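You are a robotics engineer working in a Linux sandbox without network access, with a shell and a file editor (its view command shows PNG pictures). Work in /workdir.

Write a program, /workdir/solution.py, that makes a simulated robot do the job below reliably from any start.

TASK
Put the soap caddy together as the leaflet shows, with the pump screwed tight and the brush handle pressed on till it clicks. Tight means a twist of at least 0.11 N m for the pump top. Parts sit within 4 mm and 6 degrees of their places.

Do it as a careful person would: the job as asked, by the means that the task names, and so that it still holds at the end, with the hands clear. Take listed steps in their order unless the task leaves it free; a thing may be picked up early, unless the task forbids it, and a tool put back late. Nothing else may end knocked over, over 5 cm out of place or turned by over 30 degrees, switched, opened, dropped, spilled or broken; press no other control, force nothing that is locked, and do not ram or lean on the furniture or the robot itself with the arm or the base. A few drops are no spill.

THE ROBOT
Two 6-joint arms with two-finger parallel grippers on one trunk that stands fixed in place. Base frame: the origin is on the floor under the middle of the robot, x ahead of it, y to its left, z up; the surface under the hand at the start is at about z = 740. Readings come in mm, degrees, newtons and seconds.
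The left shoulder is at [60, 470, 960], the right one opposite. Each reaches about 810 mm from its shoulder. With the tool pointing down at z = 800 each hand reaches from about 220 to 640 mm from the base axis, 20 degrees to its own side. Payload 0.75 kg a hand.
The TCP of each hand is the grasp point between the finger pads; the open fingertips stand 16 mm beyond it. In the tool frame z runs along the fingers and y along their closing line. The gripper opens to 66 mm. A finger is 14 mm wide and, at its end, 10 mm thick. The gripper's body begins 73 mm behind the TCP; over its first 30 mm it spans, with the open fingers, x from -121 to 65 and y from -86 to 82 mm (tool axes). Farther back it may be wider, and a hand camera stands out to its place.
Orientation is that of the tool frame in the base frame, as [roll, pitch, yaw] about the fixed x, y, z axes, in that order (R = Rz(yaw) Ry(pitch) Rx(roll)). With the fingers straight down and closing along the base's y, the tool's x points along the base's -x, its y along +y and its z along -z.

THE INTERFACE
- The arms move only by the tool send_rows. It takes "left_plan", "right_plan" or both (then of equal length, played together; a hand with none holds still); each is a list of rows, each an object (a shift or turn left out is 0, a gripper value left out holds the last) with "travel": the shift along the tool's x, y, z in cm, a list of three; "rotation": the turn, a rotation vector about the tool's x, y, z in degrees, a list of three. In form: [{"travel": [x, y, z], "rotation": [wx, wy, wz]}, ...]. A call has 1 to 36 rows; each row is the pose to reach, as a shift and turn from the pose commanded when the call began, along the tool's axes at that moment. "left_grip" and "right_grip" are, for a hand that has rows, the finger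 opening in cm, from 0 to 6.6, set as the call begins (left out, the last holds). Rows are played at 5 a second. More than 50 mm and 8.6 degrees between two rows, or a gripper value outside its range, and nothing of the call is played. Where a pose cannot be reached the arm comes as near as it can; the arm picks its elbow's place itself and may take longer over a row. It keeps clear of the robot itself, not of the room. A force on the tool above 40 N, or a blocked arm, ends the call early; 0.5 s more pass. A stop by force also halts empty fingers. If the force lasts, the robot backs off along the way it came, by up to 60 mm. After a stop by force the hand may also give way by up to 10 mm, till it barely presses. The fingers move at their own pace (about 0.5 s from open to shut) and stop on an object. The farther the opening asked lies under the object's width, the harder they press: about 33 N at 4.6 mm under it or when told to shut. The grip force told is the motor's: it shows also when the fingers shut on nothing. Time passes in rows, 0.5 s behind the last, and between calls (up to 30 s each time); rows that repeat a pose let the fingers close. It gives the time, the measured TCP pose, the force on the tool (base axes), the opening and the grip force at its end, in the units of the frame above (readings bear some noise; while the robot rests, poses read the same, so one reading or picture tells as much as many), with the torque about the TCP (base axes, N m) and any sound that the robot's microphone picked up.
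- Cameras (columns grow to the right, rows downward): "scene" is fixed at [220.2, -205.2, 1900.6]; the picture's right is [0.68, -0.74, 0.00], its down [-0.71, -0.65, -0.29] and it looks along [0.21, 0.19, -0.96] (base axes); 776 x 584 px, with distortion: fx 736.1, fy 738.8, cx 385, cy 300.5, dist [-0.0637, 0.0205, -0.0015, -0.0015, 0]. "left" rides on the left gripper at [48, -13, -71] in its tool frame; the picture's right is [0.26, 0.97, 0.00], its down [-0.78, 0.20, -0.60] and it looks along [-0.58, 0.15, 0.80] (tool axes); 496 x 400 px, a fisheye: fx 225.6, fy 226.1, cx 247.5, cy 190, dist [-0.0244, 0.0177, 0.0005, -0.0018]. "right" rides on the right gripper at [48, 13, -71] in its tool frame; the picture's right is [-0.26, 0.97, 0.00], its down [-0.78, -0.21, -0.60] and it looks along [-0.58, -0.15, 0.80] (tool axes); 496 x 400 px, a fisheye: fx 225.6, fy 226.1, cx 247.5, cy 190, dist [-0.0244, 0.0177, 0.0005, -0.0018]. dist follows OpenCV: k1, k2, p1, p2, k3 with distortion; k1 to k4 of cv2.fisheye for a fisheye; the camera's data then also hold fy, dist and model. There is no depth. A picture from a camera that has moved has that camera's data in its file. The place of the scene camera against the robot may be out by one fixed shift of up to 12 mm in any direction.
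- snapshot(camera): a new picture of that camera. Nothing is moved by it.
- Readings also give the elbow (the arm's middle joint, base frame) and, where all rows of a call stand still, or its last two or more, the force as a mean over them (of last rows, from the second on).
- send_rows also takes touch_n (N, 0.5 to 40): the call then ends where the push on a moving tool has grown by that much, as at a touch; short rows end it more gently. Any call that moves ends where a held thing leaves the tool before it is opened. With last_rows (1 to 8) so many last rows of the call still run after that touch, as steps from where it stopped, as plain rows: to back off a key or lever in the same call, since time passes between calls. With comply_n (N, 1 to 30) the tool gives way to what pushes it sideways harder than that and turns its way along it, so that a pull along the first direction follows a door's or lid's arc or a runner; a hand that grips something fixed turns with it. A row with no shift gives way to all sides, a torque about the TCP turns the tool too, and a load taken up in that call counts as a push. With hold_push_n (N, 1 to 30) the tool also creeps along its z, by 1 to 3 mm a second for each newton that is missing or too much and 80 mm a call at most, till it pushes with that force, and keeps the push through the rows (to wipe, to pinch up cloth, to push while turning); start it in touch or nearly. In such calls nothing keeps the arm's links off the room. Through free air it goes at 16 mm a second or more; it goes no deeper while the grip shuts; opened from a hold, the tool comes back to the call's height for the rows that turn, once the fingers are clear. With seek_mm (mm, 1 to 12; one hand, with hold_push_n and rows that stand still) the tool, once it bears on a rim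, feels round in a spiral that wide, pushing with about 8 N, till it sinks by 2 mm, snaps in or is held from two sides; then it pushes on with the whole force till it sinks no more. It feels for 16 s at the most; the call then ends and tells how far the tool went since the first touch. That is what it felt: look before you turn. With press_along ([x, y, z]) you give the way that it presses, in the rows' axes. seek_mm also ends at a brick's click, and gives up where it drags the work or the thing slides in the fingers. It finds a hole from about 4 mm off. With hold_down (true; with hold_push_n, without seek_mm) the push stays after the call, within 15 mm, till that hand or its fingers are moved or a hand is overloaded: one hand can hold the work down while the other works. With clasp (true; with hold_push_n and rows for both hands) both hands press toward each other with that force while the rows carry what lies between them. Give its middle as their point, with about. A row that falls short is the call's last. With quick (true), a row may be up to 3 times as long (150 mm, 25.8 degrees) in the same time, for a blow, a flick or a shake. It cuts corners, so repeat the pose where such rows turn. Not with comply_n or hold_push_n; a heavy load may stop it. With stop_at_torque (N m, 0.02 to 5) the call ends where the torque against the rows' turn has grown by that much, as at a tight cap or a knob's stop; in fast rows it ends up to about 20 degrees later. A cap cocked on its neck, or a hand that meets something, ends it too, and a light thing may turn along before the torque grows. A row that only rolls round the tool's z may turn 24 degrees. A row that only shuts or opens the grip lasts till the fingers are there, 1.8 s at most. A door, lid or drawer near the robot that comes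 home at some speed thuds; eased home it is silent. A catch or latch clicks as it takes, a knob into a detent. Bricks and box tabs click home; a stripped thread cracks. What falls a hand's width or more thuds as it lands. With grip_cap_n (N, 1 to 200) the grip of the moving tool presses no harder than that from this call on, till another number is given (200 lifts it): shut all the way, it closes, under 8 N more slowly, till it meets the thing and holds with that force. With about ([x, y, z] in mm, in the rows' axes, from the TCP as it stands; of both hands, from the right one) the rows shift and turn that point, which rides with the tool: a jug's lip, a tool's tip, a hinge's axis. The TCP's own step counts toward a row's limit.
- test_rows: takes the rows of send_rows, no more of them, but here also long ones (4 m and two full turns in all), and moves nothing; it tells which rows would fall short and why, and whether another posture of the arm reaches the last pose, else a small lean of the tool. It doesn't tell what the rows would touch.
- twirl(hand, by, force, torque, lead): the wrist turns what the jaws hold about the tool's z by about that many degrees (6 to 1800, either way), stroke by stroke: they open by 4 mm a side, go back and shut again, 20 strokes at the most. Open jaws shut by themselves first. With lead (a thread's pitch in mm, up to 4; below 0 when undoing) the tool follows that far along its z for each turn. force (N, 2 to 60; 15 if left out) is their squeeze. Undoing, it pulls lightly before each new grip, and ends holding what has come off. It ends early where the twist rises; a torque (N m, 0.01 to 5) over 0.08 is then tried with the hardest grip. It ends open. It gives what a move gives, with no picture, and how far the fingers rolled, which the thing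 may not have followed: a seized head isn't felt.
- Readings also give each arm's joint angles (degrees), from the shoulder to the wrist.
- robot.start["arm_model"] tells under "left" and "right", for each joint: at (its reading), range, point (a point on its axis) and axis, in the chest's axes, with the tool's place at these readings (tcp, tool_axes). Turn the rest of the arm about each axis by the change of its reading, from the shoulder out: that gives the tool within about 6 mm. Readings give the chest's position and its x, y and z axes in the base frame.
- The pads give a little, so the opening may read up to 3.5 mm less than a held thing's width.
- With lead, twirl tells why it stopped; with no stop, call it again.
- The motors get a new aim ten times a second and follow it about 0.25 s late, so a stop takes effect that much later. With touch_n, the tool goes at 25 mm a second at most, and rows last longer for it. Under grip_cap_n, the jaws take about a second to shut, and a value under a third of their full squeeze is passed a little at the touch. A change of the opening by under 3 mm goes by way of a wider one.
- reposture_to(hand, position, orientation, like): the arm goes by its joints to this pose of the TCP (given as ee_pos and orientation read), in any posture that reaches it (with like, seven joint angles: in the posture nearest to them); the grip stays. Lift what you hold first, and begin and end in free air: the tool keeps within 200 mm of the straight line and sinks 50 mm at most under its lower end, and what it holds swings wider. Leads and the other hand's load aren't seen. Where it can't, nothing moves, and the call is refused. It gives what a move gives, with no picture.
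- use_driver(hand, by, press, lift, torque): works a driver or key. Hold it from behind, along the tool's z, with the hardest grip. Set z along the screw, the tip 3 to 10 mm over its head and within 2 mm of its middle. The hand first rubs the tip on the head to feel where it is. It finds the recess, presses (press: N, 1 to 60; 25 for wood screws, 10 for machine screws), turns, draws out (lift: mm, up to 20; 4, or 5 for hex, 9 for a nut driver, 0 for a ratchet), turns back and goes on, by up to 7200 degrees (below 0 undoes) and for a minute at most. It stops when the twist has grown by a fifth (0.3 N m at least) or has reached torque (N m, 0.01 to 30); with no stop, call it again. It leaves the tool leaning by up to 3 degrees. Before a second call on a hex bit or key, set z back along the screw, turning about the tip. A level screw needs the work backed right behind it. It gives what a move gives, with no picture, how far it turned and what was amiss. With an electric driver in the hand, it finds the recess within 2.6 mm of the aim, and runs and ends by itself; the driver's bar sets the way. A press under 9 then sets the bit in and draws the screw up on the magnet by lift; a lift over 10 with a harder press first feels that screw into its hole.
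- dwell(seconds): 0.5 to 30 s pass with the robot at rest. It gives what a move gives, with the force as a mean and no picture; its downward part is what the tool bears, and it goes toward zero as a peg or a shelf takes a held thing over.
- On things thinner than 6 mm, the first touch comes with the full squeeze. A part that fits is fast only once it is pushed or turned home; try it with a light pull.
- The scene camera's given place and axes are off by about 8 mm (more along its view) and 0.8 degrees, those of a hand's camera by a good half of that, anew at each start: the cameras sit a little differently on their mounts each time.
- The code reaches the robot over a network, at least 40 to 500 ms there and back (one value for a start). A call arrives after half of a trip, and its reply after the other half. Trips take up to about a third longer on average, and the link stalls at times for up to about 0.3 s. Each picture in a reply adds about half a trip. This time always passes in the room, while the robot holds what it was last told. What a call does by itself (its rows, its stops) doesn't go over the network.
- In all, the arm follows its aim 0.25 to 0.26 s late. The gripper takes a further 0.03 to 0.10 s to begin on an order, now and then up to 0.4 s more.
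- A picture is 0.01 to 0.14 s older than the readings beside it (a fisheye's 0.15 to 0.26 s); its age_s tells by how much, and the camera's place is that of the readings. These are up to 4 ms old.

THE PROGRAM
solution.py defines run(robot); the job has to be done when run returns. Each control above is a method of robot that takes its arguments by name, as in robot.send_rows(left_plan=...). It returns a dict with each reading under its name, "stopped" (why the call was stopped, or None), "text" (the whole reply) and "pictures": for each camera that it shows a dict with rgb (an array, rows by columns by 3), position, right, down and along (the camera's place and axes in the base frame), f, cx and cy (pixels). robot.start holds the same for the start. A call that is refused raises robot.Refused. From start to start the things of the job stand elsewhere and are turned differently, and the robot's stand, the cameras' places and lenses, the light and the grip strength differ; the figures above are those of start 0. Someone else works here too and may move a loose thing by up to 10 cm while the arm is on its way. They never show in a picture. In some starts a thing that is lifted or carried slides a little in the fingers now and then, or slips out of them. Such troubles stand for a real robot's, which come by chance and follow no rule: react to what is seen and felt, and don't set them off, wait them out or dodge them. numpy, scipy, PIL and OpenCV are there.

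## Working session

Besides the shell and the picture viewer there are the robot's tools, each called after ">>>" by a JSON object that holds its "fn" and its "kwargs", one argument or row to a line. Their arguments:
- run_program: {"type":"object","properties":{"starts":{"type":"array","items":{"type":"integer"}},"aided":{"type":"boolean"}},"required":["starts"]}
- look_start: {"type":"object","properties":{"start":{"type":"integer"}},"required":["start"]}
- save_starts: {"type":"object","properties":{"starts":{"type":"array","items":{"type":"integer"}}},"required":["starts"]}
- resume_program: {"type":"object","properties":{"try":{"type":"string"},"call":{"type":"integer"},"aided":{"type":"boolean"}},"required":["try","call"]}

Start 0 reads:
time_s: 0.0
left_ee_pos: [329.7, 126.9, 1035.3]
left_orientation: [179.3, -0.6, 179.9]
left_wrist_force: [-0.2, 0.6, -0.1]
left_moment: [0.0, 0.0, 0.0]
left_gripper_width: 66.1
left_grip_force: 0.0
left_joint angles: [51.8, 15.9, 0.0, 73.5, 0.0, 91.5, 51.6]
left_elbow: [144.7, 360.8, 1232.7]
right_ee_pos: [326.1, -717.3, 1052.3]
right_orientation: [179.0, -1.3, 179.9]
right_wrist_force: [0.5, 2.0, 0.4]
right_moment: [-0.04, 0.04, 0.0]
right_gripper_width: 65.9
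right_grip_force: 0.0
right_joint angles: [-42.8, 1.8, 0.0, 89.4, -0.2, 90.5, -42.7]
right_elbow: [111.4, -516.9, 1255.1]
chest position: [0.1, 0.2, 960.1]
chest axes: [[1.0, 0.0, 0.0], [0.0, 1.0, 0.0], [0.0, 0.0, 1.0]]
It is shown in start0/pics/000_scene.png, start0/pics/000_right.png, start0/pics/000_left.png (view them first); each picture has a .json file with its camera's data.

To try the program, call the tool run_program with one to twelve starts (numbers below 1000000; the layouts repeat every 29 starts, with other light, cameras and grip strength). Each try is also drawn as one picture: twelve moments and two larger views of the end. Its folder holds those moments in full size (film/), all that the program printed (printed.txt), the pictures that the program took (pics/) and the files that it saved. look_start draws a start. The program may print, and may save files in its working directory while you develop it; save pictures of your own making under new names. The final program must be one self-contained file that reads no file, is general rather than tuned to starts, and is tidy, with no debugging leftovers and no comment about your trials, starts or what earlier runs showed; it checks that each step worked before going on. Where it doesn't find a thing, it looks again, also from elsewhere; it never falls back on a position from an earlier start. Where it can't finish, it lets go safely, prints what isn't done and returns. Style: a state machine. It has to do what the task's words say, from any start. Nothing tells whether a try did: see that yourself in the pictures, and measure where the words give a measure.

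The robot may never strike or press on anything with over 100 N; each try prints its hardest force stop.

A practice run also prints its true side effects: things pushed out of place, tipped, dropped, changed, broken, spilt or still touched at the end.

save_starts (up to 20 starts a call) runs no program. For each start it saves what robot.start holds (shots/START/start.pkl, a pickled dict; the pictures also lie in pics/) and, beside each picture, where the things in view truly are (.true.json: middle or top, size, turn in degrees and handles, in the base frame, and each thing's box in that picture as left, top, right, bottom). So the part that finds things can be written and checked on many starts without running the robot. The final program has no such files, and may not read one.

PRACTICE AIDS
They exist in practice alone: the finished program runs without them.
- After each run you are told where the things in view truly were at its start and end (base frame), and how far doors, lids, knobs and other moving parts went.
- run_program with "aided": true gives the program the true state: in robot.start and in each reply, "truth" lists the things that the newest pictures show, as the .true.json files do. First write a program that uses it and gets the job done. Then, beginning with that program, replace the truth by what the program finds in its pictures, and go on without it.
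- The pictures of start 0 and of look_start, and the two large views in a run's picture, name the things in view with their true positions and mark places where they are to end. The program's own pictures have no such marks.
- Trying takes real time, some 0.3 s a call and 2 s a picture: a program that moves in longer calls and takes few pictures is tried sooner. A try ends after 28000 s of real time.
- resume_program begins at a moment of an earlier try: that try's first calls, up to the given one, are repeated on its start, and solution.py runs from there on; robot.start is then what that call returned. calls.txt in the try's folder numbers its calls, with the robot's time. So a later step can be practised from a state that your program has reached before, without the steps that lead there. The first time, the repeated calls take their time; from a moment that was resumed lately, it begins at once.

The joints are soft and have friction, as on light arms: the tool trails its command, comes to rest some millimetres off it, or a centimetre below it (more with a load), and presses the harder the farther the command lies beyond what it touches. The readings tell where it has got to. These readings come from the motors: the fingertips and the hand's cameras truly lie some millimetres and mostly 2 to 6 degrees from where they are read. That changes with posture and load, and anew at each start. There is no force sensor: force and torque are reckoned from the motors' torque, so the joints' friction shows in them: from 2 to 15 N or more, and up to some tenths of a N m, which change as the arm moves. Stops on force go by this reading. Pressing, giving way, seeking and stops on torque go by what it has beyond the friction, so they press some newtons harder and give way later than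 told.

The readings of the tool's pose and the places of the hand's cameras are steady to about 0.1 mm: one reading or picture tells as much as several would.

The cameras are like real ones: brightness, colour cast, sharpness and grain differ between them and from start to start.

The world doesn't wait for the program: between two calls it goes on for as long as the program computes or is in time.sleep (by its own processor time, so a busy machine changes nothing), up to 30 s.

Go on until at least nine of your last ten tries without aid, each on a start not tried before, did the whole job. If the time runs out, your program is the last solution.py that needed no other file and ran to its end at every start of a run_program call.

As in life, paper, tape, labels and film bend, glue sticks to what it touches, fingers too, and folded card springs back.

```bash
cd /workdir && ls -laR . | head -50 && cat start0/pics/*.json; nproc; free -g; python3 -c "import cv2, numpy, scipy; print(cv2.__version__, numpy.__version__, scipy.__version__)"
```

```text
.:
total 16
drwxr-xr-x  4 agent agent 4096 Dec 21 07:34 .
drwxr-xr-x 22 root  root  4096 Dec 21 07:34 ..
drwxr-xr-x  2 agent agent 4096 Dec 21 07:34 pics
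drwxr-xr-x  3 agent agent 4096 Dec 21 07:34 start0

./pics:
total 8
drwxr-xr-x 2 agent agent 4096 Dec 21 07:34 .
drwxr-xr-x 4 agent agent 4096 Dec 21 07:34 ..

./start0:
total 12
drwxr-xr-x 3 agent agent 4096 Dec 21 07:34 .
drwxr-xr-x 4 agent agent 4096 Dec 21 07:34 ..
drwxr-xr-x 2 agent agent 4096 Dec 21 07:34 pics

./start0/pics:
total 1184
drwxr-xr-x 2 agent agent   4096 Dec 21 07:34 .
drwxr-xr-x 3 agent agent   4096 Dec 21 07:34 ..
-rw-r--r-- 1 agent agent    271 Jan  1  1970 000_left.json
-rw-r--r-- 1 agent agent 292410 Jan  1  1970 000_left.png
-rw-r--r-- 1 agent agent    272 Jan  1  1970 000_right.json
-rw-r--r-- 1 agent agent 280276 Jan  1  1970 000_right.png
-rw-r--r-- 1 agent agent    277 Jan  1  1970 000_scene.json
-rw-r--r-- 1 agent agent 613409 Jan  1  1970 000_scene.png
{"position": [282.5, 113.3, 1105.8], "right": [-0.2517, 0.9677, 0.0149], "down": [0.7831, 0.1945, 0.5907], "along": [0.5687, 0.1604, -0.8067], "f": 225.6, "cx": 247.5, "cy": 190.0, "fy": 226.1, "dist": [-0.0244, 0.0177, 0.0005, -0.0018], "model": "fisheye", "age_s": 0.2}{"position": [279.0, -705.7, 1124.2], "right": [0.2601, 0.9655, 0.01], "down": [0.7889, -0.2185, 0.5745], "along": [0.5568, -0.1415, -0.8185], "f": 225.6, "cx": 247.5, "cy": 190.0, "fy": 226.1, "dist": [-0.0244, 0.0177, 0.0005, -0.0018], "model": "fisheye", "age_s": 0.18}{"position": [220.2, -205.2, 1900.6], "right": [0.6751, -0.7377, 0.0], "down": [-0.7064, -0.6464, -0.2886], "along": [0.2129, 0.1948, -0.9575], "f": 736.1, "cx": 385.0, "cy": 300.5, "fy": 738.8, "dist": [-0.0637, 0.0205, -0.0015, -0.0015, 0], "model": "radial", "age_s": 0.088}2
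               total        used        free      shared  buff/cache   available
Mem:               3           0           3           0           0           3
Swap:              0           0           0
4.12.0 2.3.5 1.16.1
```

View /workdir/start0/pics/000_scene.png

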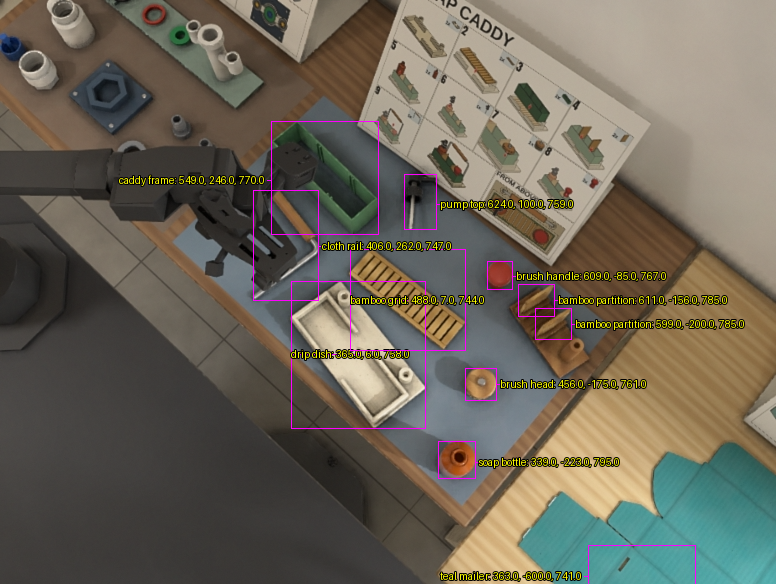

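View /workdir/start0/pics/000_left.png

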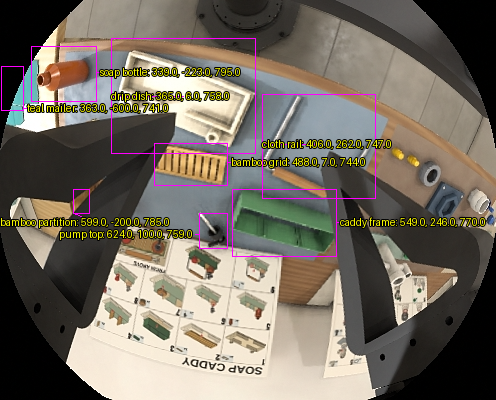

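View /workdir/start0/pics/000_right.png

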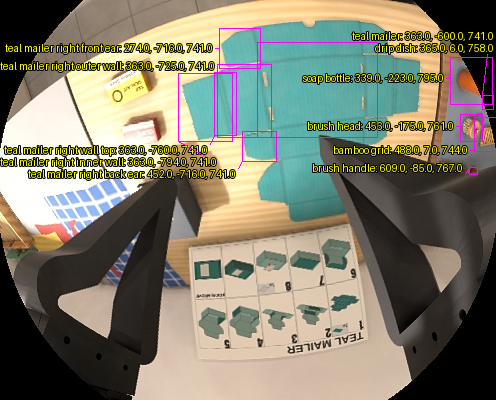

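>>> {"fn": "save_starts", "kwargs": {
  "starts": [0,1,2,3,4,5,6,7,8,9,10,11,12,13,14,15,16,17,18,19]
}}

```text
shots/0: start.pkl, pics/000_scene.true.json, pics/000_right.true.json, pics/000_left.true.json
shots/1: start.pkl, pics/000_scene.true.json, pics/000_right.true.json, pics/000_left.true.json
shots/2: start.pkl, pics/000_scene.true.json, pics/000_right.true.json, pics/000_left.true.json
shots/3: start.pkl, pics/000_scene.true.json, pics/000_right.true.json, pics/000_left.true.json
shots/4: start.pkl, pics/000_scene.true.json, pics/000_right.true.json, pics/000_left.true.json
shots/5: start.pkl, pics/000_scene.true.json, pics/000_right.true.json, pics/000_left.true.json
shots/6: start.pkl, pics/000_scene.true.json, pics/000_right.true.json, pics/000_left.true.json
shots/7: start.pkl, pics/000_scene.true.json, pics/000_right.true.json, pics/000_left.true.json
shots/8: start.pkl, pics/000_scene.true.json, pics/000_right.true.json, pics/000_left.true.json
shots/9: start.pkl, pics/000_scene.true.json, pics/000_right.true.json, pics/000_left.true.json
shots/10: start.pkl, pics/000_scene.true.json, pics/000_right.true.json, pics/000_left.true.json
shots/11: start.pkl, pics/000_scene.true.json, pics/000_right.true.json, pics/000_left.true.json
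shots/12: start.pkl, pics/000_scene.true.json, pics/000_right.true.json, pics/000_left.true.json
shots/13: start.pkl, pics/000_scene.true.json, pics/000_right.true.json, pics/000_left.true.json
shots/14: start.pkl, pics/000_scene.true.json, pics/000_right.true.json, pics/000_left.true.json
shots/15: start.pkl, pics/000_scene.true.json, pics/000_right.true.json, pics/000_left.true.json
shots/16: start.pkl, pics/000_scene.true.json, pics/000_right.true.json, pics/000_left.true.json
shots/17: start.pkl, pics/000_scene.true.json, pics/000_right.true.json, pics/000_left.true.json
shots/18: start.pkl, pics/000_scene.true.json, pics/000_right.true.json, pics/000_left.true.json
shots/19: start.pkl, pics/000_scene.true.json, pics/000_right.true.json, pics/000_left.true.json
```

>>> {"fn": "look_start", "kwargs": {
  "start": 1
}}

```text
time_s: 0.0
left_ee_pos: [262.5, 120.2, 1067.4]
left_orientation: [179.3, -0.5, 179.8]
left_wrist_force: [0.2, 0.9, 0.3]
left_moment: [0.03, -0.01, 0.01]
left_gripper_width: 65.9
left_grip_force: 0.0
left_joint angles: [59.9, 9.5, 0.0, 76.5, 0.1, 94.9, 59.7]
left_elbow: [114.9, 375.6, 1246.8]
right_ee_pos: [393.1, -136.2, 952.1]
right_orientation: [-179.3, -0.7, -179.7]
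right_wrist_force: [0.1, 0.5, 0.0]
right_moment: [0.02, -0.01, 0.03]
right_gripper_width: 65.9
right_grip_force: 0.0
right_joint angles: [45.1, 24.9, 0.0, 75.8, 0.0, 80.4, 44.8]
right_elbow: [187.7, -342.7, 1207.1]
chest position: [-0.1, 0.0, 960.0]
chest axes: [[1.0, 0.0, 0.0], [0.0, 1.0, 0.0], [0.0, 0.0, 1.0]]
pictures: runs/002_start1/pics/000_scene.png, runs/002_start1/pics/000_right.png, runs/002_start1/pics/000_left.png
```

```bash
cd /workdir && ls shots/0 shots/0/pics; cat shots/0/pics/000_scene.true.json | python3 -m json.tool | tr -d ' \n' | sed 's/},{/},\n{/g'; echo; python3 -c "
import pickle
d=pickle.load(open('shots/0/start.pkl','rb'))
for k,v in d.items():
    if k=='pictures':
        for c,p in v.items(): print(c,{a:(b if a!='rgb' else b.shape) for a,b in p.items()})
    else: print(k,':',v)
"
```

```text
shots/0:
pics
start.pkl

shots/0/pics:
000_left.json
000_left.png
000_left.true.json
000_right.json
000_right.png
000_right.true.json
000_scene.json
000_scene.png
000_scene.true.json
{"time_s":0.0,"things":[{"name":"dripdish","centre":[365.0,6.0,758.0],"size":[226.0,104.0,36.0],"yaw":-100.0,"tilt":0,"foot_top_z":[740.0,776.0],"box":[291,281,425,428]},
{"name":"bamboogrid","centre":[488.0,7.0,744.0],"size":[200.0,58.0,8.0],"yaw":-88.0,"tilt":0,"foot_top_z":[740.0,748.0],"box":[350,249,465,350]},
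{"name":"caddyframe","centre":[549.0,246.0,770.0],"size":[200.0,58.0,60.0],"yaw":-95.0,"tilt":0,"foot_top_z":[740.0,800.0],"box":[271,121,378,234]},
{"name":"bamboopartition","centre":[611.0,-156.0,785.0],"size":[5.0,51.0,74.0],"yaw":-106.0,"tilt":0,"foot_top_z":[748.0,822.0],"box":[518,284,554,316]},
{"name":"bamboopartition","centre":[599.0,-200.0,785.0],"size":[5.0,51.0,74.0],"yaw":-106.0,"tilt":0,"foot_top_z":[748.0,822.0],"box":[535,308,571,339]},
{"name":"soapbottle","centre":[339.0,-223.0,795.0],"size":[49.0,49.0,110.0],"yaw":162.0,"tilt":0,"foot_top_z":[740.0,850.0],"box":[438,441,475,478]},
{"name":"brushhead","centre":[456.0,-175.0,761.0],"size":[48.0,48.0,42.0],"yaw":-98.0,"tilt":0,"foot_top_z":[740.0,782.0],"box":[465,368,496,400]},
{"name":"clothrail","centre":[406.0,262.0,747.0],"size":[168.0,18.0,144.0],"yaw":-100.0,"tilt":88,"foot_top_z":[735.0,758.0],"box":[253,190,318,300]},
{"name":"pumptop","centre":[624.0,100.0,759.0],"size":[30.0,51.0,102.0],"yaw":-119.0,"tilt":99,"foot_top_z":[735.0,784.0],"box":[404,174,436,229]},
{"name":"brushhandle","centre":[609.0,-85.0,767.0],"size":[40.0,40.0,55.0],"yaw":125.0,"tilt":0,"foot_top_z":[740.0,795.0],"box":[487,261,512,289]},
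{"name":"tealmailerrightouterwall","centre":[363.0,-725.0,741.0],"moves":"turns","axis":[-1.0,0.0,0.0],"pivot":[363.0,-693.0,741.0],"now":-0.0,"shut_open":[90.0,0.0]},
{"name":"tealmailerrightfrontear","centre":[274.0,-716.0,741.0],"handles":[[278.0,-737.0,741.0]],"moves":"turns","axis":[-1.0,0.0,0.0],"pivot":[272.0,-690.0,741.0],"now":-0.0,"shut_open":[90.0,0.0]},
{"name":"tealmailerrightwalltop","centre":[363.0,-760.0,741.0],"moves":"turns","axis":[-1.0,0.0,0.0],"pivot":[363.0,-756.0,741.0],"now":0.0,"shut_open":[90.0,0.0]},
{"name":"tealmailerrightinnerwall","centre":[363.0,-794.0,741.0],"handles":[[363.0,-817.0,741.0]],"moves":"turns","axis":[-1.0,0.0,0.0],"pivot":[363.0,-763.0,741.0],"now":0.0,"shut_open":[90.0,0.0]},
{"name":"tealmailer","centre":[363.0,-600.0,741.0],"size":[186.0,118.0,3.0],"yaw":-90.0,"tilt":0,"foot_top_z":[740.0,743.0],"box":[588,545,695,603]},
{"name":"tealmailerrightbackear","centre":[452.0,-716.0,741.0],"handles":[[448.0,-737.0,741.0]],"moves":"turns","axis":[-1.0,0.0,0.0],"pivot":[454.0,-690.0,741.0],"now":0.0,"shut_open":[90.0,0.0]}]}
stopped : None
text : time_s: 0.0
left_ee_pos: [329.7, 126.9, 1035.3]
left_orientation: [179.3, -0.6, 179.9]
left_wrist_force: [-0.2, 0.6, -0.1]
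left_moment: [0.0, 0.0, 0.0]
left_gripper_width: 66.1
left_grip_force: 0.0
left_joint angles: [51.8, 15.9, 0.0, 73.5, 0.0, 91.5, 51.6]
left_elbow: [144.7, 360.8, 1232.7]
right_ee_pos: [326.1, -717.3, 1052.3]
right_orientation: [179.0, -1.3, 179.9]
right_wrist_force: [0.5, 2.0, 0.4]
right_moment: [-0.04, 0.04, 0.0]
right_gripper_width: 65.9
right_grip_force: 0.0
right_joint angles: [-42.8, 1.8, 0.0, 89.4, -0.2, 90.5, -42.7]
right_elbow: [111.4, -516.9, 1255.1]
chest position: [0.1, 0.2, 960.1]
chest axes: [[1.0, 0.0, 0.0], [0.0, 1.0, 0.0], [0.0, 0.0, 1.0]]
time_s : 0.0
left_ee_pos : [329.7, 126.9, 1035.3]
left_orientation : [179.3, -0.6, 179.9]
left_wrist_force : [-0.2, 0.6, -0.1]
left_moment : [0.0, 0.0, 0.0]
left_gripper_width : 66.1
left_grip_force : 0.0
left_joint angles : [51.8, 15.9, 0.0, 73.5, 0.0, 91.5, 51.6]
left_elbow : [144.7, 360.8, 1232.7]
right_ee_pos : [326.1, -717.3, 1052.3]
right_orientation : [179.0, -1.3, 179.9]
right_wrist_force : [0.5, 2.0, 0.4]
right_moment : [-0.04, 0.04, 0.0]
right_gripper_width : 65.9
right_grip_force : 0.0
right_joint angles : [-42.8, 1.8, 0.0, 89.4, -0.2, 90.5, -42.7]
right_elbow : [111.4, -516.9, 1255.1]
chest position : [0.1, 0.2, 960.1]
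chest axes : [[1.0, 0.0, 0.0], [0.0, 1.0, 0.0], [0.0, 0.0, 1.0]]
scene {'position': array([ 220.2, -205.2, 1900.6]), 'right': array([ 0.6751, -0.7377,  0.    ]), 'down': array([-0.7064, -0.6464, -0.2886]), 'along': array([ 0.2129,  0.1948, -0.9575]), 'f': 736.1, 'cx': 385.0, 'cy': 300.5, 'fy': 738.8, 'dist': array([-0.0637,  0.0205, -0.0015, -0.0015,  0.    ]), 'model': 'radial', 'age_s': 0.088, 'rgb': (584, 776, 3)}
right {'position': array([ 279. , -705.7, 1124.2]), 'right': array([0.2601, 0.9655, 0.01  ]), 'down': array([ 0.7889, -0.2185,  0.5745]), 'along': array([ 0.5568, -0.1415, -0.8185]), 'f': 225.6, 'cx': 247.5, 'cy': 190.0, 'fy': 226.1, 'dist': array([-0.0244,  0.0177,  0.0005, -0.0018]), 'model': 'fisheye', 'age_s': 0.18, 'rgb': (400, 496, 3)}
left {'position': array([ 282.5,  113.3, 1105.8]), 'right': array([-0.2517,  0.9677,  0.0149]), 'down': array([0.7831, 0.1945, 0.5907]), 'along': array([ 0.5687,  0.1604, -0.8067]), 'f': 225.6, 'cx': 247.5, 'cy': 190.0, 'fy': 226.1, 'dist': array([-0.0244,  0.0177,  0.0005, -0.0018]), 'model': 'fisheye', 'age_s': 0.2, 'rgb': (400, 496, 3)}
arm_model : {'left': {'at': [51.84, 15.94, 0.0, 73.49, 0.03, 91.52, 51.64], 'range': [[-175.0, 175.0], [-104.0, 70.0], [0.0, 0.0], [2.0, 178.0], [-175.0, 175.0], [-105.0, 126.0], [-175.0, 175.0]], 'point': [[60.0, 470.0, -48.1], [60.0, 470.0, 0.0], [60.0, 470.0, 0.0], [146.3, 360.2, 272.1], [269.9, 203.0, 274.1], [331.6, 124.3, 275.1], [330.5, 125.7, 170.4]], 'axis': [[0.0, 0.0, -1.0], [0.7863, 0.6179, 0.0], [0.0, 0.0, 0.0], [0.7863, 0.6179, 0.0], [-0.6179, 0.7862, -0.0099], [0.7863, 0.6179, -0.0005], [0.0106, -0.0127, 0.9999]], 'slides': [False, False, False, False, False, False, False], 'tcp': [329.6, 126.9, 75.4], 'tool_axes': [[-0.9999, 0.0026, 0.0098], [0.0027, 0.9999, 0.0127], [-0.0098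, 0.0127, -0.9999]]}, 'right': {'at': [-42.81, 1.78, 0.0, 89.37, -0.2, 90.47, -42.71], 'range': [[-175.0, 175.0], [-104.0, 70.0], [0.0, 0.0], [2.0, 178.0], [-175.0, 175.0], [-105.0, 126.0], [-175.0, 175.0]], 'point': [[60.0, -470.0, -48.0], [60.0, -470.0, 0.0], [60.0, -470.0, 0.0], [110.5, -516.8, 298.0], [257.2, -652.7, 294.0], [330.5, -720.6, 291.9], [328.1, -718.9, 187.2]], 'axis': [[0.0, 0.0, 1.0], [0.6796, 0.7336, 0.0], [0.0, 0.0, 0.0], [0.6796, 0.7336, 0.0], [0.7334, -0.6795, -0.0202], [0.6796, 0.7336, -0.0034], [-0.0231, 0.0167, -0.9996]], 'slides': [False, False, False, False, False, False, False], 'tcp': [326.0, -717.3, 92.3], 'tool_axes': [[-0.9997, 0.0024, 0.0224], [0.0028, 0.9999, 0.0167], [-0.0223, 0.0167, -0.9996]]}}
```

View /workdir/runs/002_start1/pics/000_scene.png

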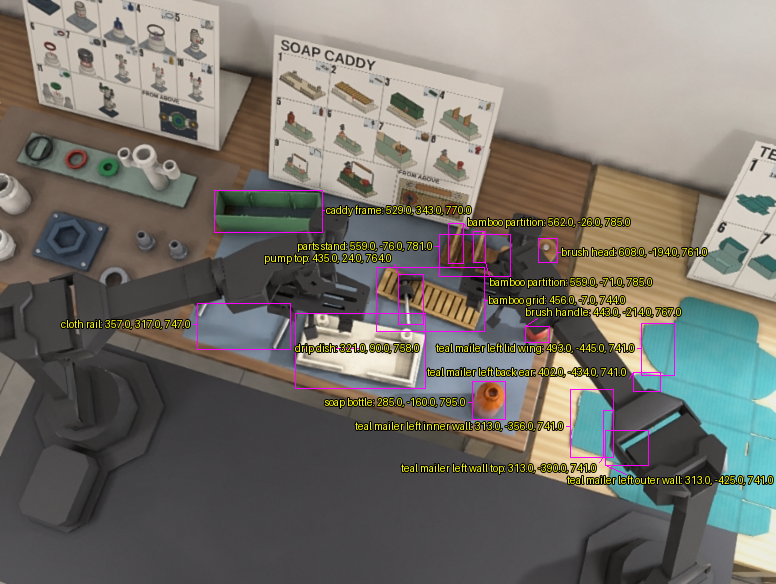

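>>> {"fn": "save_starts", "kwargs": {
  "starts": [20,21,22,23,24,25,26,27,28,29,30,31,32,33,34,35,36,37,38,39]
}}

```text
shots/20: start.pkl, pics/000_scene.true.json, pics/000_right.true.json, pics/000_left.true.json
shots/21: start.pkl, pics/000_scene.true.json, pics/000_right.true.json, pics/000_left.true.json
shots/22: start.pkl, pics/000_scene.true.json, pics/000_right.true.json, pics/000_left.true.json
shots/23: start.pkl, pics/000_scene.true.json, pics/000_right.true.json, pics/000_left.true.json
shots/24: start.pkl, pics/000_scene.true.json, pics/000_right.true.json, pics/000_left.true.json
shots/25: start.pkl, pics/000_scene.true.json, pics/000_right.true.json, pics/000_left.true.json
shots/26: start.pkl, pics/000_scene.true.json, pics/000_right.true.json, pics/000_left.true.json
shots/27: start.pkl, pics/000_scene.true.json, pics/000_right.true.json, pics/000_left.true.json
shots/28: start.pkl, pics/000_scene.true.json, pics/000_right.true.json, pics/000_left.true.json
shots/29: start.pkl, pics/000_scene.true.json, pics/000_right.true.json, pics/000_left.true.json
shots/30: start.pkl, pics/000_scene.true.json, pics/000_right.true.json, pics/000_left.true.json
shots/31: start.pkl, pics/000_scene.true.json, pics/000_right.true.json, pics/000_left.true.json
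shots/32: start.pkl, pics/000_scene.true.json, pics/000_right.true.json, pics/000_left.true.json
shots/33: start.pkl, pics/000_scene.true.json, pics/000_right.true.json, pics/000_left.true.json
shots/34: start.pkl, pics/000_scene.true.json, pics/000_right.true.json, pics/000_left.true.json
shots/35: start.pkl, pics/000_scene.true.json, pics/000_right.true.json, pics/000_left.true.json
shots/36: start.pkl, pics/000_scene.true.json, pics/000_right.true.json, pics/000_left.true.json
shots/37: start.pkl, pics/000_scene.true.json, pics/000_right.true.json, pics/000_left.true.json
shots/38: start.pkl, pics/000_scene.true.json, pics/000_right.true.json, pics/000_left.true.json
shots/39: start.pkl, pics/000_scene.true.json, pics/000_right.true.json, pics/000_left.true.json
```

```bash
cd /workdir && cat > dump.py <<'E'
import json,sys,pickle
for s in map(int,sys.argv[1:]):
    d=pickle.load(open(f'shots/{s}/start.pkl','rb'))
    print('== start',s,'L',d['left_ee_pos'],'R',d['right_ee_pos'],'cam',d['pictures']['scene']['position'], d['pictures']['scene']['f'])
    seen={}
    for c in ['scene','left','right']:
        for t in json.load(open(f'shots/{s}/pics/000_{c}.true.json'))['things']:
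            if 'size' in t and 'mailer' not in t['name']:
                seen[(t['name'],tuple(t['centre']))]=t
    for k,t in sorted(seen.items()):
        print('  %-18s'%t['name'],t['centre'],t['size'],t['yaw'],t['tilt'],t['foot_top_z'])
E
python3 dump.py 0 1 2 3 4 5 6 7 8 9
```

```text
== start 0 L [329.7, 126.9, 1035.3] R [326.1, -717.3, 1052.3] cam [ 220.2 -205.2 1900.6] 736.1
  bamboo grid        [488.0, 7.0, 744.0] [200.0, 58.0, 8.0] -88.0 0 [740.0, 748.0]
  bamboo partition   [599.0, -200.0, 785.0] [5.0, 51.0, 74.0] -106.0 0 [748.0, 822.0]
  bamboo partition   [611.0, -156.0, 785.0] [5.0, 51.0, 74.0] -106.0 0 [748.0, 822.0]
  brush handle       [609.0, -85.0, 767.0] [40.0, 40.0, 55.0] 125.0 0 [740.0, 795.0]
  brush head         [456.0, -175.0, 761.0] [48.0, 48.0, 42.0] -98.0 0 [740.0, 782.0]
  caddy frame        [549.0, 246.0, 770.0] [200.0, 58.0, 60.0] -95.0 0 [740.0, 800.0]
  cloth rail         [406.0, 262.0, 747.0] [168.0, 18.0, 144.0] -100.0 88 [735.0, 758.0]
  drip dish          [365.0, 6.0, 758.0] [226.0, 104.0, 36.0] -100.0 0 [740.0, 776.0]
  pump top           [624.0, 100.0, 759.0] [30.0, 51.0, 102.0] -119.0 99 [735.0, 784.0]
  soap bottle        [339.0, -223.0, 795.0] [49.0, 49.0, 110.0] 162.0 0 [740.0, 850.0]
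== start 1 L [262.5, 120.2, 1067.4] R [393.1, -136.2, 952.1] cam [ -33.9  -74.4 2079.3] 740.3
  bamboo grid        [456.0, -7.0, 744.0] [200.0, 58.0, 8.0] -95.0 0 [740.0, 748.0]
  bamboo partition   [559.0, -71.0, 785.0] [5.0, 51.0, 74.0] -93.0 0 [748.0, 822.0]
  bamboo partition   [562.0, -26.0, 785.0] [5.0, 51.0, 74.0] -93.0 0 [748.0, 822.0]
  brush handle       [443.0, -214.0, 767.0] [40.0, 40.0, 55.0] -131.0 0 [740.0, 795.0]
  brush head         [608.0, -194.0, 761.0] [48.0, 48.0, 42.0] -63.0 0 [740.0, 782.0]
  caddy frame        [529.0, 343.0, 770.0] [200.0, 58.0, 60.0] -76.0 0 [740.0, 800.0]
  cloth rail         [357.0, 317.0, 747.0] [168.0, 18.0, 144.0] -97.0 88 [735.0, 758.0]
  drip dish          [321.0, 90.0, 758.0] [226.0, 104.0, 36.0] -85.0 0 [740.0, 776.0]
  parts stand        [559.0, -76.0, 781.0] [140.0, 60.0, 82.0] -93.0 0 [740.0, 822.0]
  pump top           [435.0, 24.0, 764.0] [30.0, 51.0, 102.0] 151.0 99 [737.0, 791.0]
  soap bottle        [285.0, -160.0, 795.0] [49.0, 49.0, 110.0] 145.0 0 [740.0, 850.0]
== start 2 L [268.6, 106.5, 1065.5] R [336.0, -704.7, 1009.9] cam [ 193.1  -77.2 1930.9] 664.9
  bamboo grid        [496.0, 70.0, 744.0] [200.0, 58.0, 8.0] -93.0 0 [740.0, 748.0]
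  bamboo partition   [616.0, -62.0, 785.0] [5.0, 51.0, 74.0] -108.0 0 [748.0, 822.0]
  bamboo partition   [630.0, -19.0, 785.0] [5.0, 51.0, 74.0] -108.0 0 [748.0, 822.0]
  brush handle       [605.0, 115.0, 767.0] [40.0, 40.0, 55.0] -134.0 0 [740.0, 795.0]
  brush head         [379.0, -126.0, 761.0] [48.0, 48.0, 42.0] -19.0 0 [740.0, 782.0]
  caddy frame        [579.0, 288.0, 770.0] [200.0, 58.0, 60.0] -53.0 0 [740.0, 800.0]
  cloth rail         [367.0, 355.0, 747.0] [168.0, 18.0, 144.0] -93.0 88 [735.0, 758.0]
  drip dish          [384.0, 84.0, 758.0] [226.0, 104.0, 36.0] -95.0 0 [740.0, 776.0]
  pump top           [665.0, -159.0, 756.0] [30.0, 51.0, 102.0] -159.0 99 [730.0, 783.0]
  soap bottle        [457.0, -100.0, 795.0] [49.0, 49.0, 110.0] 71.0 0 [740.0, 850.0]
== start 3 L [389.2, 148.1, 972.4] R [357.9, -213.5, 1016.6] cam [ 150.    67.2 1762.4] 701.5
  bamboo grid        [547.0, 68.0, 744.0] [200.0, 58.0, 8.0] -94.0 0 [740.0, 748.0]
  bamboo partition   [624.0, -127.0, 785.0] [5.0, 51.0, 74.0] -95.0 0 [748.0, 822.0]
  bamboo partition   [628.0, -82.0, 785.0] [5.0, 51.0, 74.0] -95.0 0 [748.0, 822.0]
  brush handle       [514.0, -218.0, 767.0] [40.0, 40.0, 55.0] -120.0 0 [740.0, 795.0]
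  brush head         [391.0, -158.0, 761.0] [48.0, 48.0, 42.0] -164.0 0 [740.0, 782.0]
  caddy frame        [547.0, 291.0, 770.0] [200.0, 58.0, 60.0] 97.0 0 [740.0, 800.0]
  cloth rail         [374.0, 305.0, 747.0] [168.0, 18.0, 144.0] -85.0 88 [735.0, 758.0]
  drip dish          [407.0, 53.0, 758.0] [226.0, 104.0, 36.0] -92.0 0 [740.0, 776.0]
  parts stand        [624.0, -132.0, 781.0] [140.0, 60.0, 82.0] -95.0 0 [740.0, 822.0]
  pump top           [662.0, -218.0, 756.0] [30.0, 51.0, 102.0] 45.0 99 [730.0, 783.0]
  soap bottle        [477.0, -118.0, 795.0] [49.0, 49.0, 110.0] -9.0 0 [740.0, 850.0]
== start 4 L [342.4, 84.0, 983.6] R [370.2, -288.8, 1014.1] cam [  23.   182.7 1998.7] 740.3
  bamboo grid        [494.0, -96.0, 744.0] [200.0, 58.0, 8.0] -82.0 0 [740.0, 748.0]
  bamboo partition   [551.0, -241.0, 785.0] [5.0, 51.0, 74.0] -81.0 0 [748.0, 822.0]
  bamboo partition   [558.0, -286.0, 785.0] [5.0, 51.0, 74.0] -81.0 0 [748.0, 822.0]
  brush handle       [444.0, -391.0, 767.0] [40.0, 40.0, 55.0] -44.0 0 [740.0, 795.0]
  brush head         [411.0, -289.0, 761.0] [48.0, 48.0, 42.0] 153.0 0 [740.0, 782.0]
  caddy frame        [481.0, 165.0, 770.0] [200.0, 58.0, 60.0] 96.0 0 [740.0, 800.0]
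  check valve        [300.0, 267.0, 754.0] [16.0, 16.0, 28.0] -90.0 0 [740.0, 768.0]
  check valve        [300.0, 315.0, 754.0] [16.0, 16.0, 28.0] -90.0 0 [740.0, 768.0]
  cloth rail         [328.0, 126.0, 747.0] [168.0, 18.0, 144.0] -93.0 88 [735.0, 758.0]
  compression nut    [310.0, 385.0, 751.0] [53.0, 53.0, 22.0] -90.0 0 [740.0, 762.0]
  drip dish          [334.0, -98.0, 758.0] [226.0, 104.0, 36.0] -79.0 0 [740.0, 776.0]
  hose nozzle        [405.0, 290.0, 762.0] [32.0, 32.0, 44.0] -90.0 0 [740.0, 784.0]
  hose nozzle        [405.0, 360.0, 762.0] [32.0, 32.0, 44.0] -90.0 0 [740.0, 784.0]
  parts stand        [559.0, -291.0, 781.0] [140.0, 60.0, 82.0] -81.0 0 [740.0, 822.0]
  pump top           [524.0, 2.0, 764.0] [30.0, 51.0, 102.0] -26.0 99 [737.0, 791.0]
  soap bottle        [284.0, -366.0, 795.0] [49.0, 49.0, 110.0] 101.0 0 [740.0, 850.0]
== start 5 L [337.9, 100.2, 988.3] R [338.1, -245.0, 1064.0] cam [  98.4  -25.5 1796.4] 626.8
  bamboo grid        [561.0, 19.0, 744.0] [200.0, 58.0, 8.0] -104.0 0 [740.0, 748.0]
  bamboo partition   [611.0, -153.0, 785.0] [5.0, 51.0, 74.0] -85.0 0 [748.0, 822.0]
  bamboo partition   [615.0, -198.0, 785.0] [5.0, 51.0, 74.0] -85.0 0 [748.0, 822.0]
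  brush handle       [485.0, -219.0, 767.0] [40.0, 40.0, 55.0] 34.0 0 [740.0, 795.0]
  brush head         [343.0, -257.0, 761.0] [48.0, 48.0, 42.0] 91.0 0 [740.0, 782.0]
  caddy frame        [581.0, 266.0, 770.0] [200.0, 58.0, 60.0] -127.0 0 [740.0, 800.0]
  check valve        [350.0, 417.0, 754.0] [16.0, 16.0, 28.0] -90.0 0 [740.0, 768.0]
  cloth rail         [399.0, 277.0, 747.0] [168.0, 18.0, 144.0] -95.0 88 [735.0, 758.0]
  drip dish          [387.0, 31.0, 758.0] [226.0, 104.0, 36.0] -96.0 0 [740.0, 776.0]
  pump top           [716.0, -287.0, 756.0] [30.0, 51.0, 102.0] 170.0 99 [730.0, 783.0]
  soap bottle        [358.0, -164.0, 795.0] [49.0, 49.0, 110.0] 84.0 0 [740.0, 850.0]
== start 6 L [310.2, 169.5, 1048.0] R [326.2, -133.2, 1048.4] cam [ 329.4  319.  1771.8] 629.9
  bamboo grid        [605.0, 95.0, 744.0] [200.0, 58.0, 8.0] 30.0 0 [740.0, 748.0]
  bamboo partition   [541.0, -113.0, 785.0] [5.0, 51.0, 74.0] -125.0 0 [748.0, 822.0]
  bamboo partition   [566.0, -76.0, 785.0] [5.0, 51.0, 74.0] -125.0 0 [748.0, 822.0]
  brush handle       [739.0, -182.0, 767.0] [40.0, 40.0, 55.0] 34.0 0 [740.0, 795.0]
  brush head         [370.0, -204.0, 761.0] [48.0, 48.0, 42.0] -166.0 0 [740.0, 782.0]
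  caddy frame        [623.0, 305.0, 770.0] [200.0, 58.0, 60.0] -77.0 0 [740.0, 800.0]
  check valve        [400.0, 467.0, 754.0] [16.0, 16.0, 28.0] -90.0 0 [740.0, 768.0]
  cloth rail         [438.0, 329.0, 747.0] [168.0, 18.0, 144.0] -94.0 88 [735.0, 758.0]
  drip dish          [412.0, 93.0, 758.0] [226.0, 104.0, 36.0] -90.0 0 [740.0, 776.0]
  parts stand        [538.0, -117.0, 781.0] [140.0, 60.0, 82.0] -125.0 0 [740.0, 822.0]
  pump top           [534.0, 90.0, 763.0] [30.0, 51.0, 102.0] -80.0 99 [731.0, 794.0]
  soap bottle        [400.0, -112.0, 795.0] [49.0, 49.0, 110.0] -79.0 0 [740.0, 850.0]
== start 7 L [322.8, 144.1, 1052.7] R [310.3, -167.5, 1062.1] cam [ 304.6   21.6 1738.7] 566.8
  bamboo grid        [506.0, 60.0, 744.0] [200.0, 58.0, 8.0] -88.0 0 [740.0, 748.0]
  bamboo partition   [623.0, -55.0, 785.0] [5.0, 51.0, 74.0] -89.0 0 [748.0, 822.0]
  bamboo partition   [624.0, -100.0, 785.0] [5.0, 51.0, 74.0] -89.0 0 [748.0, 822.0]
  brush handle       [579.0, 39.0, 767.0] [40.0, 40.0, 55.0] -21.0 0 [740.0, 795.0]
  brush head         [420.0, -116.0, 761.0] [48.0, 48.0, 42.0] 30.0 0 [740.0, 782.0]
  caddy frame        [607.0, 241.0, 770.0] [200.0, 58.0, 60.0] -81.0 0 [740.0, 800.0]
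  cloth rail         [370.0, 329.0, 747.0] [168.0, 18.0, 144.0] -92.0 88 [735.0, 758.0]
  drip dish          [392.0, 70.0, 758.0] [226.0, 104.0, 36.0] -91.0 0 [740.0, 776.0]
  parts stand        [624.0, -105.0, 781.0] [140.0, 60.0, 82.0] -89.0 0 [740.0, 822.0]
  pump top           [430.0, -213.0, 756.0] [30.0, 51.0, 102.0] -119.0 99 [730.0, 783.0]
  soap bottle        [323.0, -117.0, 795.0] [49.0, 49.0, 110.0] -88.0 0 [740.0, 850.0]
== start 8 L [423.6, 270.0, 1028.5] R [342.7, -82.6, 1033.1] cam [  83.    28.4 1700.1] 630.4
  bamboo grid        [500.0, 186.0, 744.0] [200.0, 58.0, 8.0] -19.0 0 [740.0, 748.0]
  bamboo partition   [566.0, -82.0, 785.0] [5.0, 51.0, 74.0] -98.0 0 [748.0, 822.0]
  bamboo partition   [572.0, -37.0, 785.0] [5.0, 51.0, 74.0] -98.0 0 [748.0, 822.0]
  brush handle       [289.0, -18.0, 767.0] [40.0, 40.0, 55.0] -117.0 0 [740.0, 795.0]
  brush head         [385.0, -110.0, 761.0] [48.0, 48.0, 42.0] -102.0 0 [740.0, 782.0]
  caddy frame        [553.0, 380.0, 770.0] [200.0, 58.0, 60.0] 68.0 0 [740.0, 800.0]
  check valve        [300.0, 517.0, 754.0] [16.0, 16.0, 28.0] -90.0 0 [740.0, 768.0]
  cloth rail         [374.0, 393.0, 747.0] [168.0, 18.0, 144.0] -99.0 88 [735.0, 758.0]
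  drip dish          [321.0, 153.0, 758.0] [226.0, 104.0, 36.0] -88.0 0 [740.0, 776.0]
  hose nozzle        [405.0, 540.0, 762.0] [32.0, 32.0, 44.0] -90.0 0 [740.0, 784.0]
  parts stand        [565.0, -87.0, 781.0] [140.0, 60.0, 82.0] -98.0 0 [740.0, 822.0]
  pump top           [410.0, 10.0, 756.0] [30.0, 51.0, 102.0] -38.0 99 [730.0, 783.0]
  soap bottle        [460.0, 72.0, 795.0] [49.0, 49.0, 110.0] -165.0 0 [740.0, 850.0]
== start 9 L [334.0, 113.7, 988.0] R [333.0, -115.8, 1006.8] cam [ -55.9  216.5 1984.1] 740.3
  bamboo grid        [437.0, 82.0, 744.0] [200.0, 58.0, 8.0] -84.0 0 [740.0, 748.0]
  bamboo partition   [565.0, -52.0, 785.0] [5.0, 51.0, 74.0] -83.0 0 [748.0, 822.0]
  bamboo partition   [571.0, -97.0, 785.0] [5.0, 51.0, 74.0] -83.0 0 [748.0, 822.0]
  brush handle       [566.0, 132.0, 767.0] [40.0, 40.0, 55.0] 128.0 0 [740.0, 795.0]
  brush head         [440.0, -208.0, 761.0] [48.0, 48.0, 42.0] -175.0 0 [740.0, 782.0]
  caddy frame        [529.0, 303.0, 770.0] [200.0, 58.0, 60.0] -84.0 0 [740.0, 800.0]
  cloth rail         [343.0, 307.0, 747.0] [168.0, 18.0, 144.0] -88.0 88 [735.0, 758.0]
  drip dish          [311.0, 68.0, 758.0] [226.0, 104.0, 36.0] -88.0 0 [740.0, 776.0]
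  parts stand        [572.0, -102.0, 781.0] [140.0, 60.0, 82.0] -83.0 0 [740.0, 822.0]
  pump top           [386.0, -126.0, 756.0] [30.0, 51.0, 102.0] 60.0 99 [730.0, 783.0]
  soap bottle        [477.0, -131.0, 795.0] [49.0, 49.0, 110.0] -91.0 0 [740.0, 850.0]
```

```bash
cd /workdir && python3 dump.py 10 11 12 13 14 15 16 17 18 19 20 21 22 23 24 25 26 27 28 29 30| grep -v -E "check valve|hose|compression" | sed -E 's/\[[0-9.]+, [0-9.]+, [0-9.]+\] (-?[0-9.]+) ([0-9]+) /\1 \2 /; s/\.0//g; s/  +/ /g' | awk '/==/{printf "\n%s\n",$0;next}{printf "%s;",$0}' | sed 's/bamboo //g; s/ 0 \[[0-9, ]*\]//g'
```

```text
== start 10 L [276.7, 83.6, 1067.5] R [371, -189.6, 1012.5] cam [ 305.7 155.4 1710.1] 558.3
 grid [566, -36, 744] 168; partition [619, -195, 785] -85; partition [622, -240, 785] -85; brush handle [491, -130, 767] -125; brush head [507, -251, 761] 94; caddy frame [568, 203, 770] -56; cloth rail [378, 182, 747] -95 88 [735, 758]; drip dish [357, -39, 758] -89; parts stand [623, -245, 781] -85; pump top [546, 38, 752] -52 83 [726, 778]; soap bottle [405, -237, 795] -86;
== start 11 L [387.6, 154.2, 981] R [328.8, -712.4, 988.8] cam [ 119. 41.4 1871.5] 740.3
 grid [519, 64, 744] 59; partition [598, -170, 785] -101; partition [606, -126, 785] -101; brush handle [360, -147, 767] -153; brush head [440, -232, 761] 113; caddy frame [577, 292, 770] -93; cloth rail [382, 298, 747] -100 88 [735, 758]; drip dish [362, 56, 758] -94; pump top [615, 22, 756] -136 99 [730, 783]; soap bottle [492, -102, 795] -36;
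== start 12 L [338.9, 97.2, 1038.4] R [306.7, -175.7, 1081.5] cam [ 274. 237.4 1714.8] 550
 grid [600, -13, 744] -158; partition [638, -196, 785] -109; partition [653, -153, 785] -109; brush handle [492, -170, 767] -104; brush head [383, -256, 761] -140; caddy frame [624, 253, 770] -51; cloth rail [443, 277, 747] -91 88 [735, 758]; drip dish [418, 59, 758] -91; pump top [467, -277, 756] -131 99 [730, 783]; soap bottle [353, -122, 795] 15;
== start 13 L [287.2, 27.8, 1069.4] R [404.6, -254.9, 1046.5] cam [ 260.8 87.2 1725.1] 564.3
 grid [513, -71, 744] -102; partition [595, -236, 785] -84; partition [599, -281, 785] -84; brush handle [300, -373, 767] -13; brush head [429, -364, 761] 148; caddy frame [579, 206, 770] -55; cloth rail [391, 185, 747] -86 88 [735, 758]; drip dish [360, -88, 758] 76; parts stand [600, -286, 781] -84; pump top [596, -146, 756] 136 99 [730, 783]; soap bottle [477, -257, 795] -167;
== start 14 L [343, 79.6, 996.5] R [423.8, -307.1, 1023.6] cam [ 261. 182.4 1753.1] 627.3
 grid [566, -77, 744] 13; partition [615, -186, 785] -85; partition [618, -231, 785] -85; brush handle [309, -255, 767] -162; brush head [475, -214, 761] 15; caddy frame [603, 179, 770] 102; cloth rail [450, 176, 747] -101 88 [735, 758]; drip dish [374, -97, 758] -90; parts stand [619, -236, 781] -85; pump top [609, -359, 756] 119 99 [730, 783]; soap bottle [386, -292, 795] 80;
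== start 15 L [283.8, 53.4, 1063.9] R [305.9, -176.8, 1070.4] cam [ 156.3 103.6 1829.3] 685.1
 grid [441, 7, 744] -92; partition [549, -248, 785] -91; partition [550, -203, 785] -91; brush handle [550, -94, 767] -62; brush head [433, -252, 761] -18; caddy frame [528, 283, 770] -102; cloth rail [364, 229, 747] -104 88 [735, 758]; drip dish [319, -5, 758] -83; parts stand [549, -253, 781] -91; pump top [627, -329, 757] 92 99 [730, 784]; soap bottle [342, -205, 795] 127;
== start 16 L [342.2, 83.8, 1031.5] R [406.1, -232.6, 991.4] cam [ 112. 43.6 2061. ] 740.3
 grid [533, 14, 744] 137; partition [571, -153, 785] -87; partition [573, -198, 785] -87; brush handle [337, -307, 767] 60; brush head [395, -223, 761] 66; caddy frame [512, 229, 770] -93; cloth rail [345, 242, 747] -77 88 [735, 758]; drip dish [350, 2, 758] -91; parts stand [574, -203, 781] -87; pump top [482, -81, 756] -100 99 [730, 783]; soap bottle [284, -173, 795] -51;
== start 17 L [336.2, 106.3, 1005.4] R [389.3, -146.6, 952.2] cam [ 87.5 68.4 2038.1] 740.3
 grid [476, -18, 744] -87; partition [596, 0, 785] -83; partition [602, -45, 785] -83; brush handle [571, -160, 767] -85; brush head [391, -226, 761] -103; caddy frame [545, 246, 770] 100; cloth rail [385, 296, 747] -97 88 [735, 758]; drip dish [368, -2, 758] -91; parts stand [602, -50, 781] -83; pump top [513, 35, 756] 94 99 [730, 783]; soap bottle [300, -193, 795] -30;
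== start 18 L [389.4, 147.8, 952.6] R [303.2, -740.4, 1067.6] cam [ 203.1 65.1 1894.7] 726.1
 grid [513, -119, 744] -102; partition [618, -241, 785] -92; partition [620, -196, 785] -92; brush handle [500, -288, 767] -91; brush head [413, -225, 761] -96; caddy frame [558, 288, 770] 113; cloth rail [372, 239, 747] -94 88 [735, 758]; drip dish [373, 1, 758] -81; pump top [549, -99, 764] -136 99 [736, 792]; soap bottle [327, -198, 795] 109;
== start 19 L [343.1, 238, 1040.3] R [341.9, -82.4, 992.4] cam [ -60.5 115.1 2014.2] 740.3
 grid [535, 144, 744] 89; partition [616, -74, 785] -93; partition [618, -30, 785] -93; brush handle [515, -27, 767] 69; brush head [406, -186, 761] -63; caddy frame [627, 366, 770] 54; cloth rail [450, 352, 747] -88 88 [735, 758]; drip dish [366, 96, 758] -91; parts stand [616, -79, 781] -93; pump top [520, 151, 764] 55 99 [738, 791]; soap bottle [348, -77, 795] 21;
== start 20 L [266.5, 111.9, 1076.1] R [304.7, -737.6, 1020.4] cam [ 169.1 -5.7 1923.3] 740.3
 grid [607, 46, 744] -105; partition [660, -150, 785] -90; partition [660, -105, 785] -90; brush handle [518, -120, 767] -8; brush head [501, -248, 761] 49; caddy frame [621, 346, 770] -110; cloth rail [451, 271, 747] -101 88 [735, 758]; drip dish [422, 29, 758] -90; pump top [582, -260, 756] -82 99 [730, 783]; seal kit [330, -920, 749] -86; soap bottle [384, -151, 795] 140;
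== start 21 L [347.8, 53.7, 1005.8] R [331.8, -294.1, 1034.7] cam [ 326.7 4.7 1772.2] 594.4
 grid [614, -12, 744] -161; partition [666, -214, 785] -100; partition [674, -170, 785] -100; brush handle [622, -362, 767] -158; brush head [376, -319, 761] -167; caddy frame [679, 212, 770] -139; cloth rail [459, 165, 747] -84 88 [735, 758]; drip dish [422, -81, 758] -90; pump top [471, -250, 756] 86 99 [730, 783]; soap bottle [576, -285, 795] -106;
== start 22 L [276.9, 80.3, 1060.3] R [361.4, -208.3, 1055.5] cam [6.2300e+01 9000e-01 1.7001e+03] 614.9
 grid [490, 23, 744] -173; partition [546, -160, 785] -68; partition [563, -202, 785] -68; brush handle [473, -186, 767] 100; brush head [334, -298, 761] 45; caddy frame [551, 211, 770] 86; cloth rail [373, 234, 747] -62 88 [735, 758]; drip dish [309, -14, 758] -91; parts stand [565, -207, 781] -68; pump top [429, -32, 756] 46 99 [730, 783]; soap bottle [341, -186, 795] -98;
== start 23 L [345.8, 64.6, 1020.6] R [363.8, -205.3, 1033.6] cam [ 78.6 57.1 1768.6] 680.5
 grid [516, -56, 744] 18; partition [565, -196, 785] -90; partition [565, -151, 785] -90; brush handle [476, -261, 767] 167; brush head [398, -209, 761] -110; caddy frame [549, 255, 770] 69; cloth rail [342, 253, 747] -93 88 [735, 758]; drip dish [316, -26, 758] -95; parts stand [565, -201, 781] -90; pump top [607, -249, 756] 65 99 [730, 783]; soap bottle [284, -267, 795] -122;
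== start 24 L [359.6, 212.2, 1043.4] R [339.7, -93.8, 1011.1] cam [ 205.9 318.3 1754.2] 594
 grid [496, 113, 744] -90; partition [555, -84, 785] -90; partition [556, -39, 785] -90; brush handle [296, -202, 767] -22; brush head [420, -100, 761] 133; caddy frame [511, 363, 770] -64; cloth rail [324, 354, 747] -90 88 [735, 758]; drip dish [354, 104, 758] -91; parts stand [555, -89, 781] -90; pump top [559, -198, 756] -49 99 [730, 783]; soap bottle [330, -131, 795] -81;
== start 25 L [316.5, 158.3, 1067.4] R [278.9, -73.7, 1045.1] cam [ 98.7 -87. 2054.1] 703
 grid [475, 99, 744] -87; partition [543, -69, 785] -78; partition [553, -113, 785] -78; brush handle [404, -196, 767] -59; brush head [280, -105, 761] -175; caddy frame [514, 386, 770] 78; cloth rail [347, 305, 747] -90 88 [735, 758]; drip dish [340, 74, 758] -85; parts stand [554, -117, 781] -78; pump top [527, 76, 752] -87 83 [726, 778]; soap bottle [403, -122, 795] -95;
== start 26 L [360.6, 271.1, 1044.1] R [336.9, -102.6, 1006.6] cam [ 56.5 151.2 1664.7] 637.2
 grid [528, 112, 744] 19; partition [555, -27, 785] -79; partition [564, -71, 785] -79; brush handle [304, -213, 767] -40; brush head [435, -77, 761] 155; caddy frame [522, 353, 770] 56; cloth rail [338, 343, 747] -87 88 [735, 758]; drip dish [330, 98, 758] -85; parts stand [564, -76, 781] -79; pump top [497, 174, 752] -9 83 [726, 777]; soap bottle [349, -130, 795] 33;
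== start 27 L [343.4, 81.1, 1037.9] R [326.4, -260.7, 1068] cam [ 159.7 9.4 1717.1] 596.1
 grid [483, -2, 744] -89; partition [618, -248, 785] -98; partition [624, -203, 785] -98; brush handle [454, -269, 767] 46; brush head [309, -248, 761] 168; caddy frame [619, 169, 770] -104; cloth rail [381, 243, 747] -84 88 [735, 758]; drip dish [373, 4, 758] -92; parts stand [618, -252, 781] -98; pump top [361, -317, 756] -101 99 [730, 783]; soap bottle [433, -188, 795] 169;
== start 28 L [335.4, 108.5, 980.7] R [403.3, -260.2, 1032] cam [ 251.2 81.5 1837.2] 633.4
 grid [550, 27, 744] 2; partition [639, -175, 785] -91; partition [639, -130, 785] -91; brush handle [483, -130, 767] 162; brush head [467, -222, 761] 122; caddy frame [575, 304, 770] 129; cloth rail [389, 283, 747] -86 88 [735, 758]; drip dish [362, 51, 758] -99; parts stand [639, -180, 781] -91; pump top [706, -270, 749] -150 83 [720, 779]; soap bottle [379, -173, 795] -161;
== start 29 L [316.3, 158, 1040.4] R [325.4, -716.8, 1021.7] cam [ 186.1 -339.8 1880.5] 740.3
 grid [488, 7, 744] -88; partition [599, -200, 785] -106; partition [611, -156, 785] -106; brush handle [609, -85, 767] 125; brush head [456, -175, 761] -98; caddy frame [549, 246, 770] -95; cloth rail [406, 262, 747] -100 88 [735, 758]; drip dish [365, 6, 758] -100; pump top [624, 100, 759] -119 99 [735, 784]; soap bottle [339, -223, 795] 162;
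== start 30 L [358.5, 213.7, 1056] R [350.6, -686.6, 1020.3] cam [ 110.7 -183.6 1910.7] 740.3
 grid [456, -7, 744] -95; partition [559, -71, 785] -93; partition [562, -26, 785] -93; brush handle [443, -214, 767] -131; brush head [608, -194, 761] -63; caddy frame [529, 343, 770] -76; cloth rail [357, 317, 747] -97 88 [735, 758]; drip dish [321, 90, 758] -85; pump top [435, 24, 764] 151 99 [737, 791]; soap bottle [285, -160, 795] 145;
```

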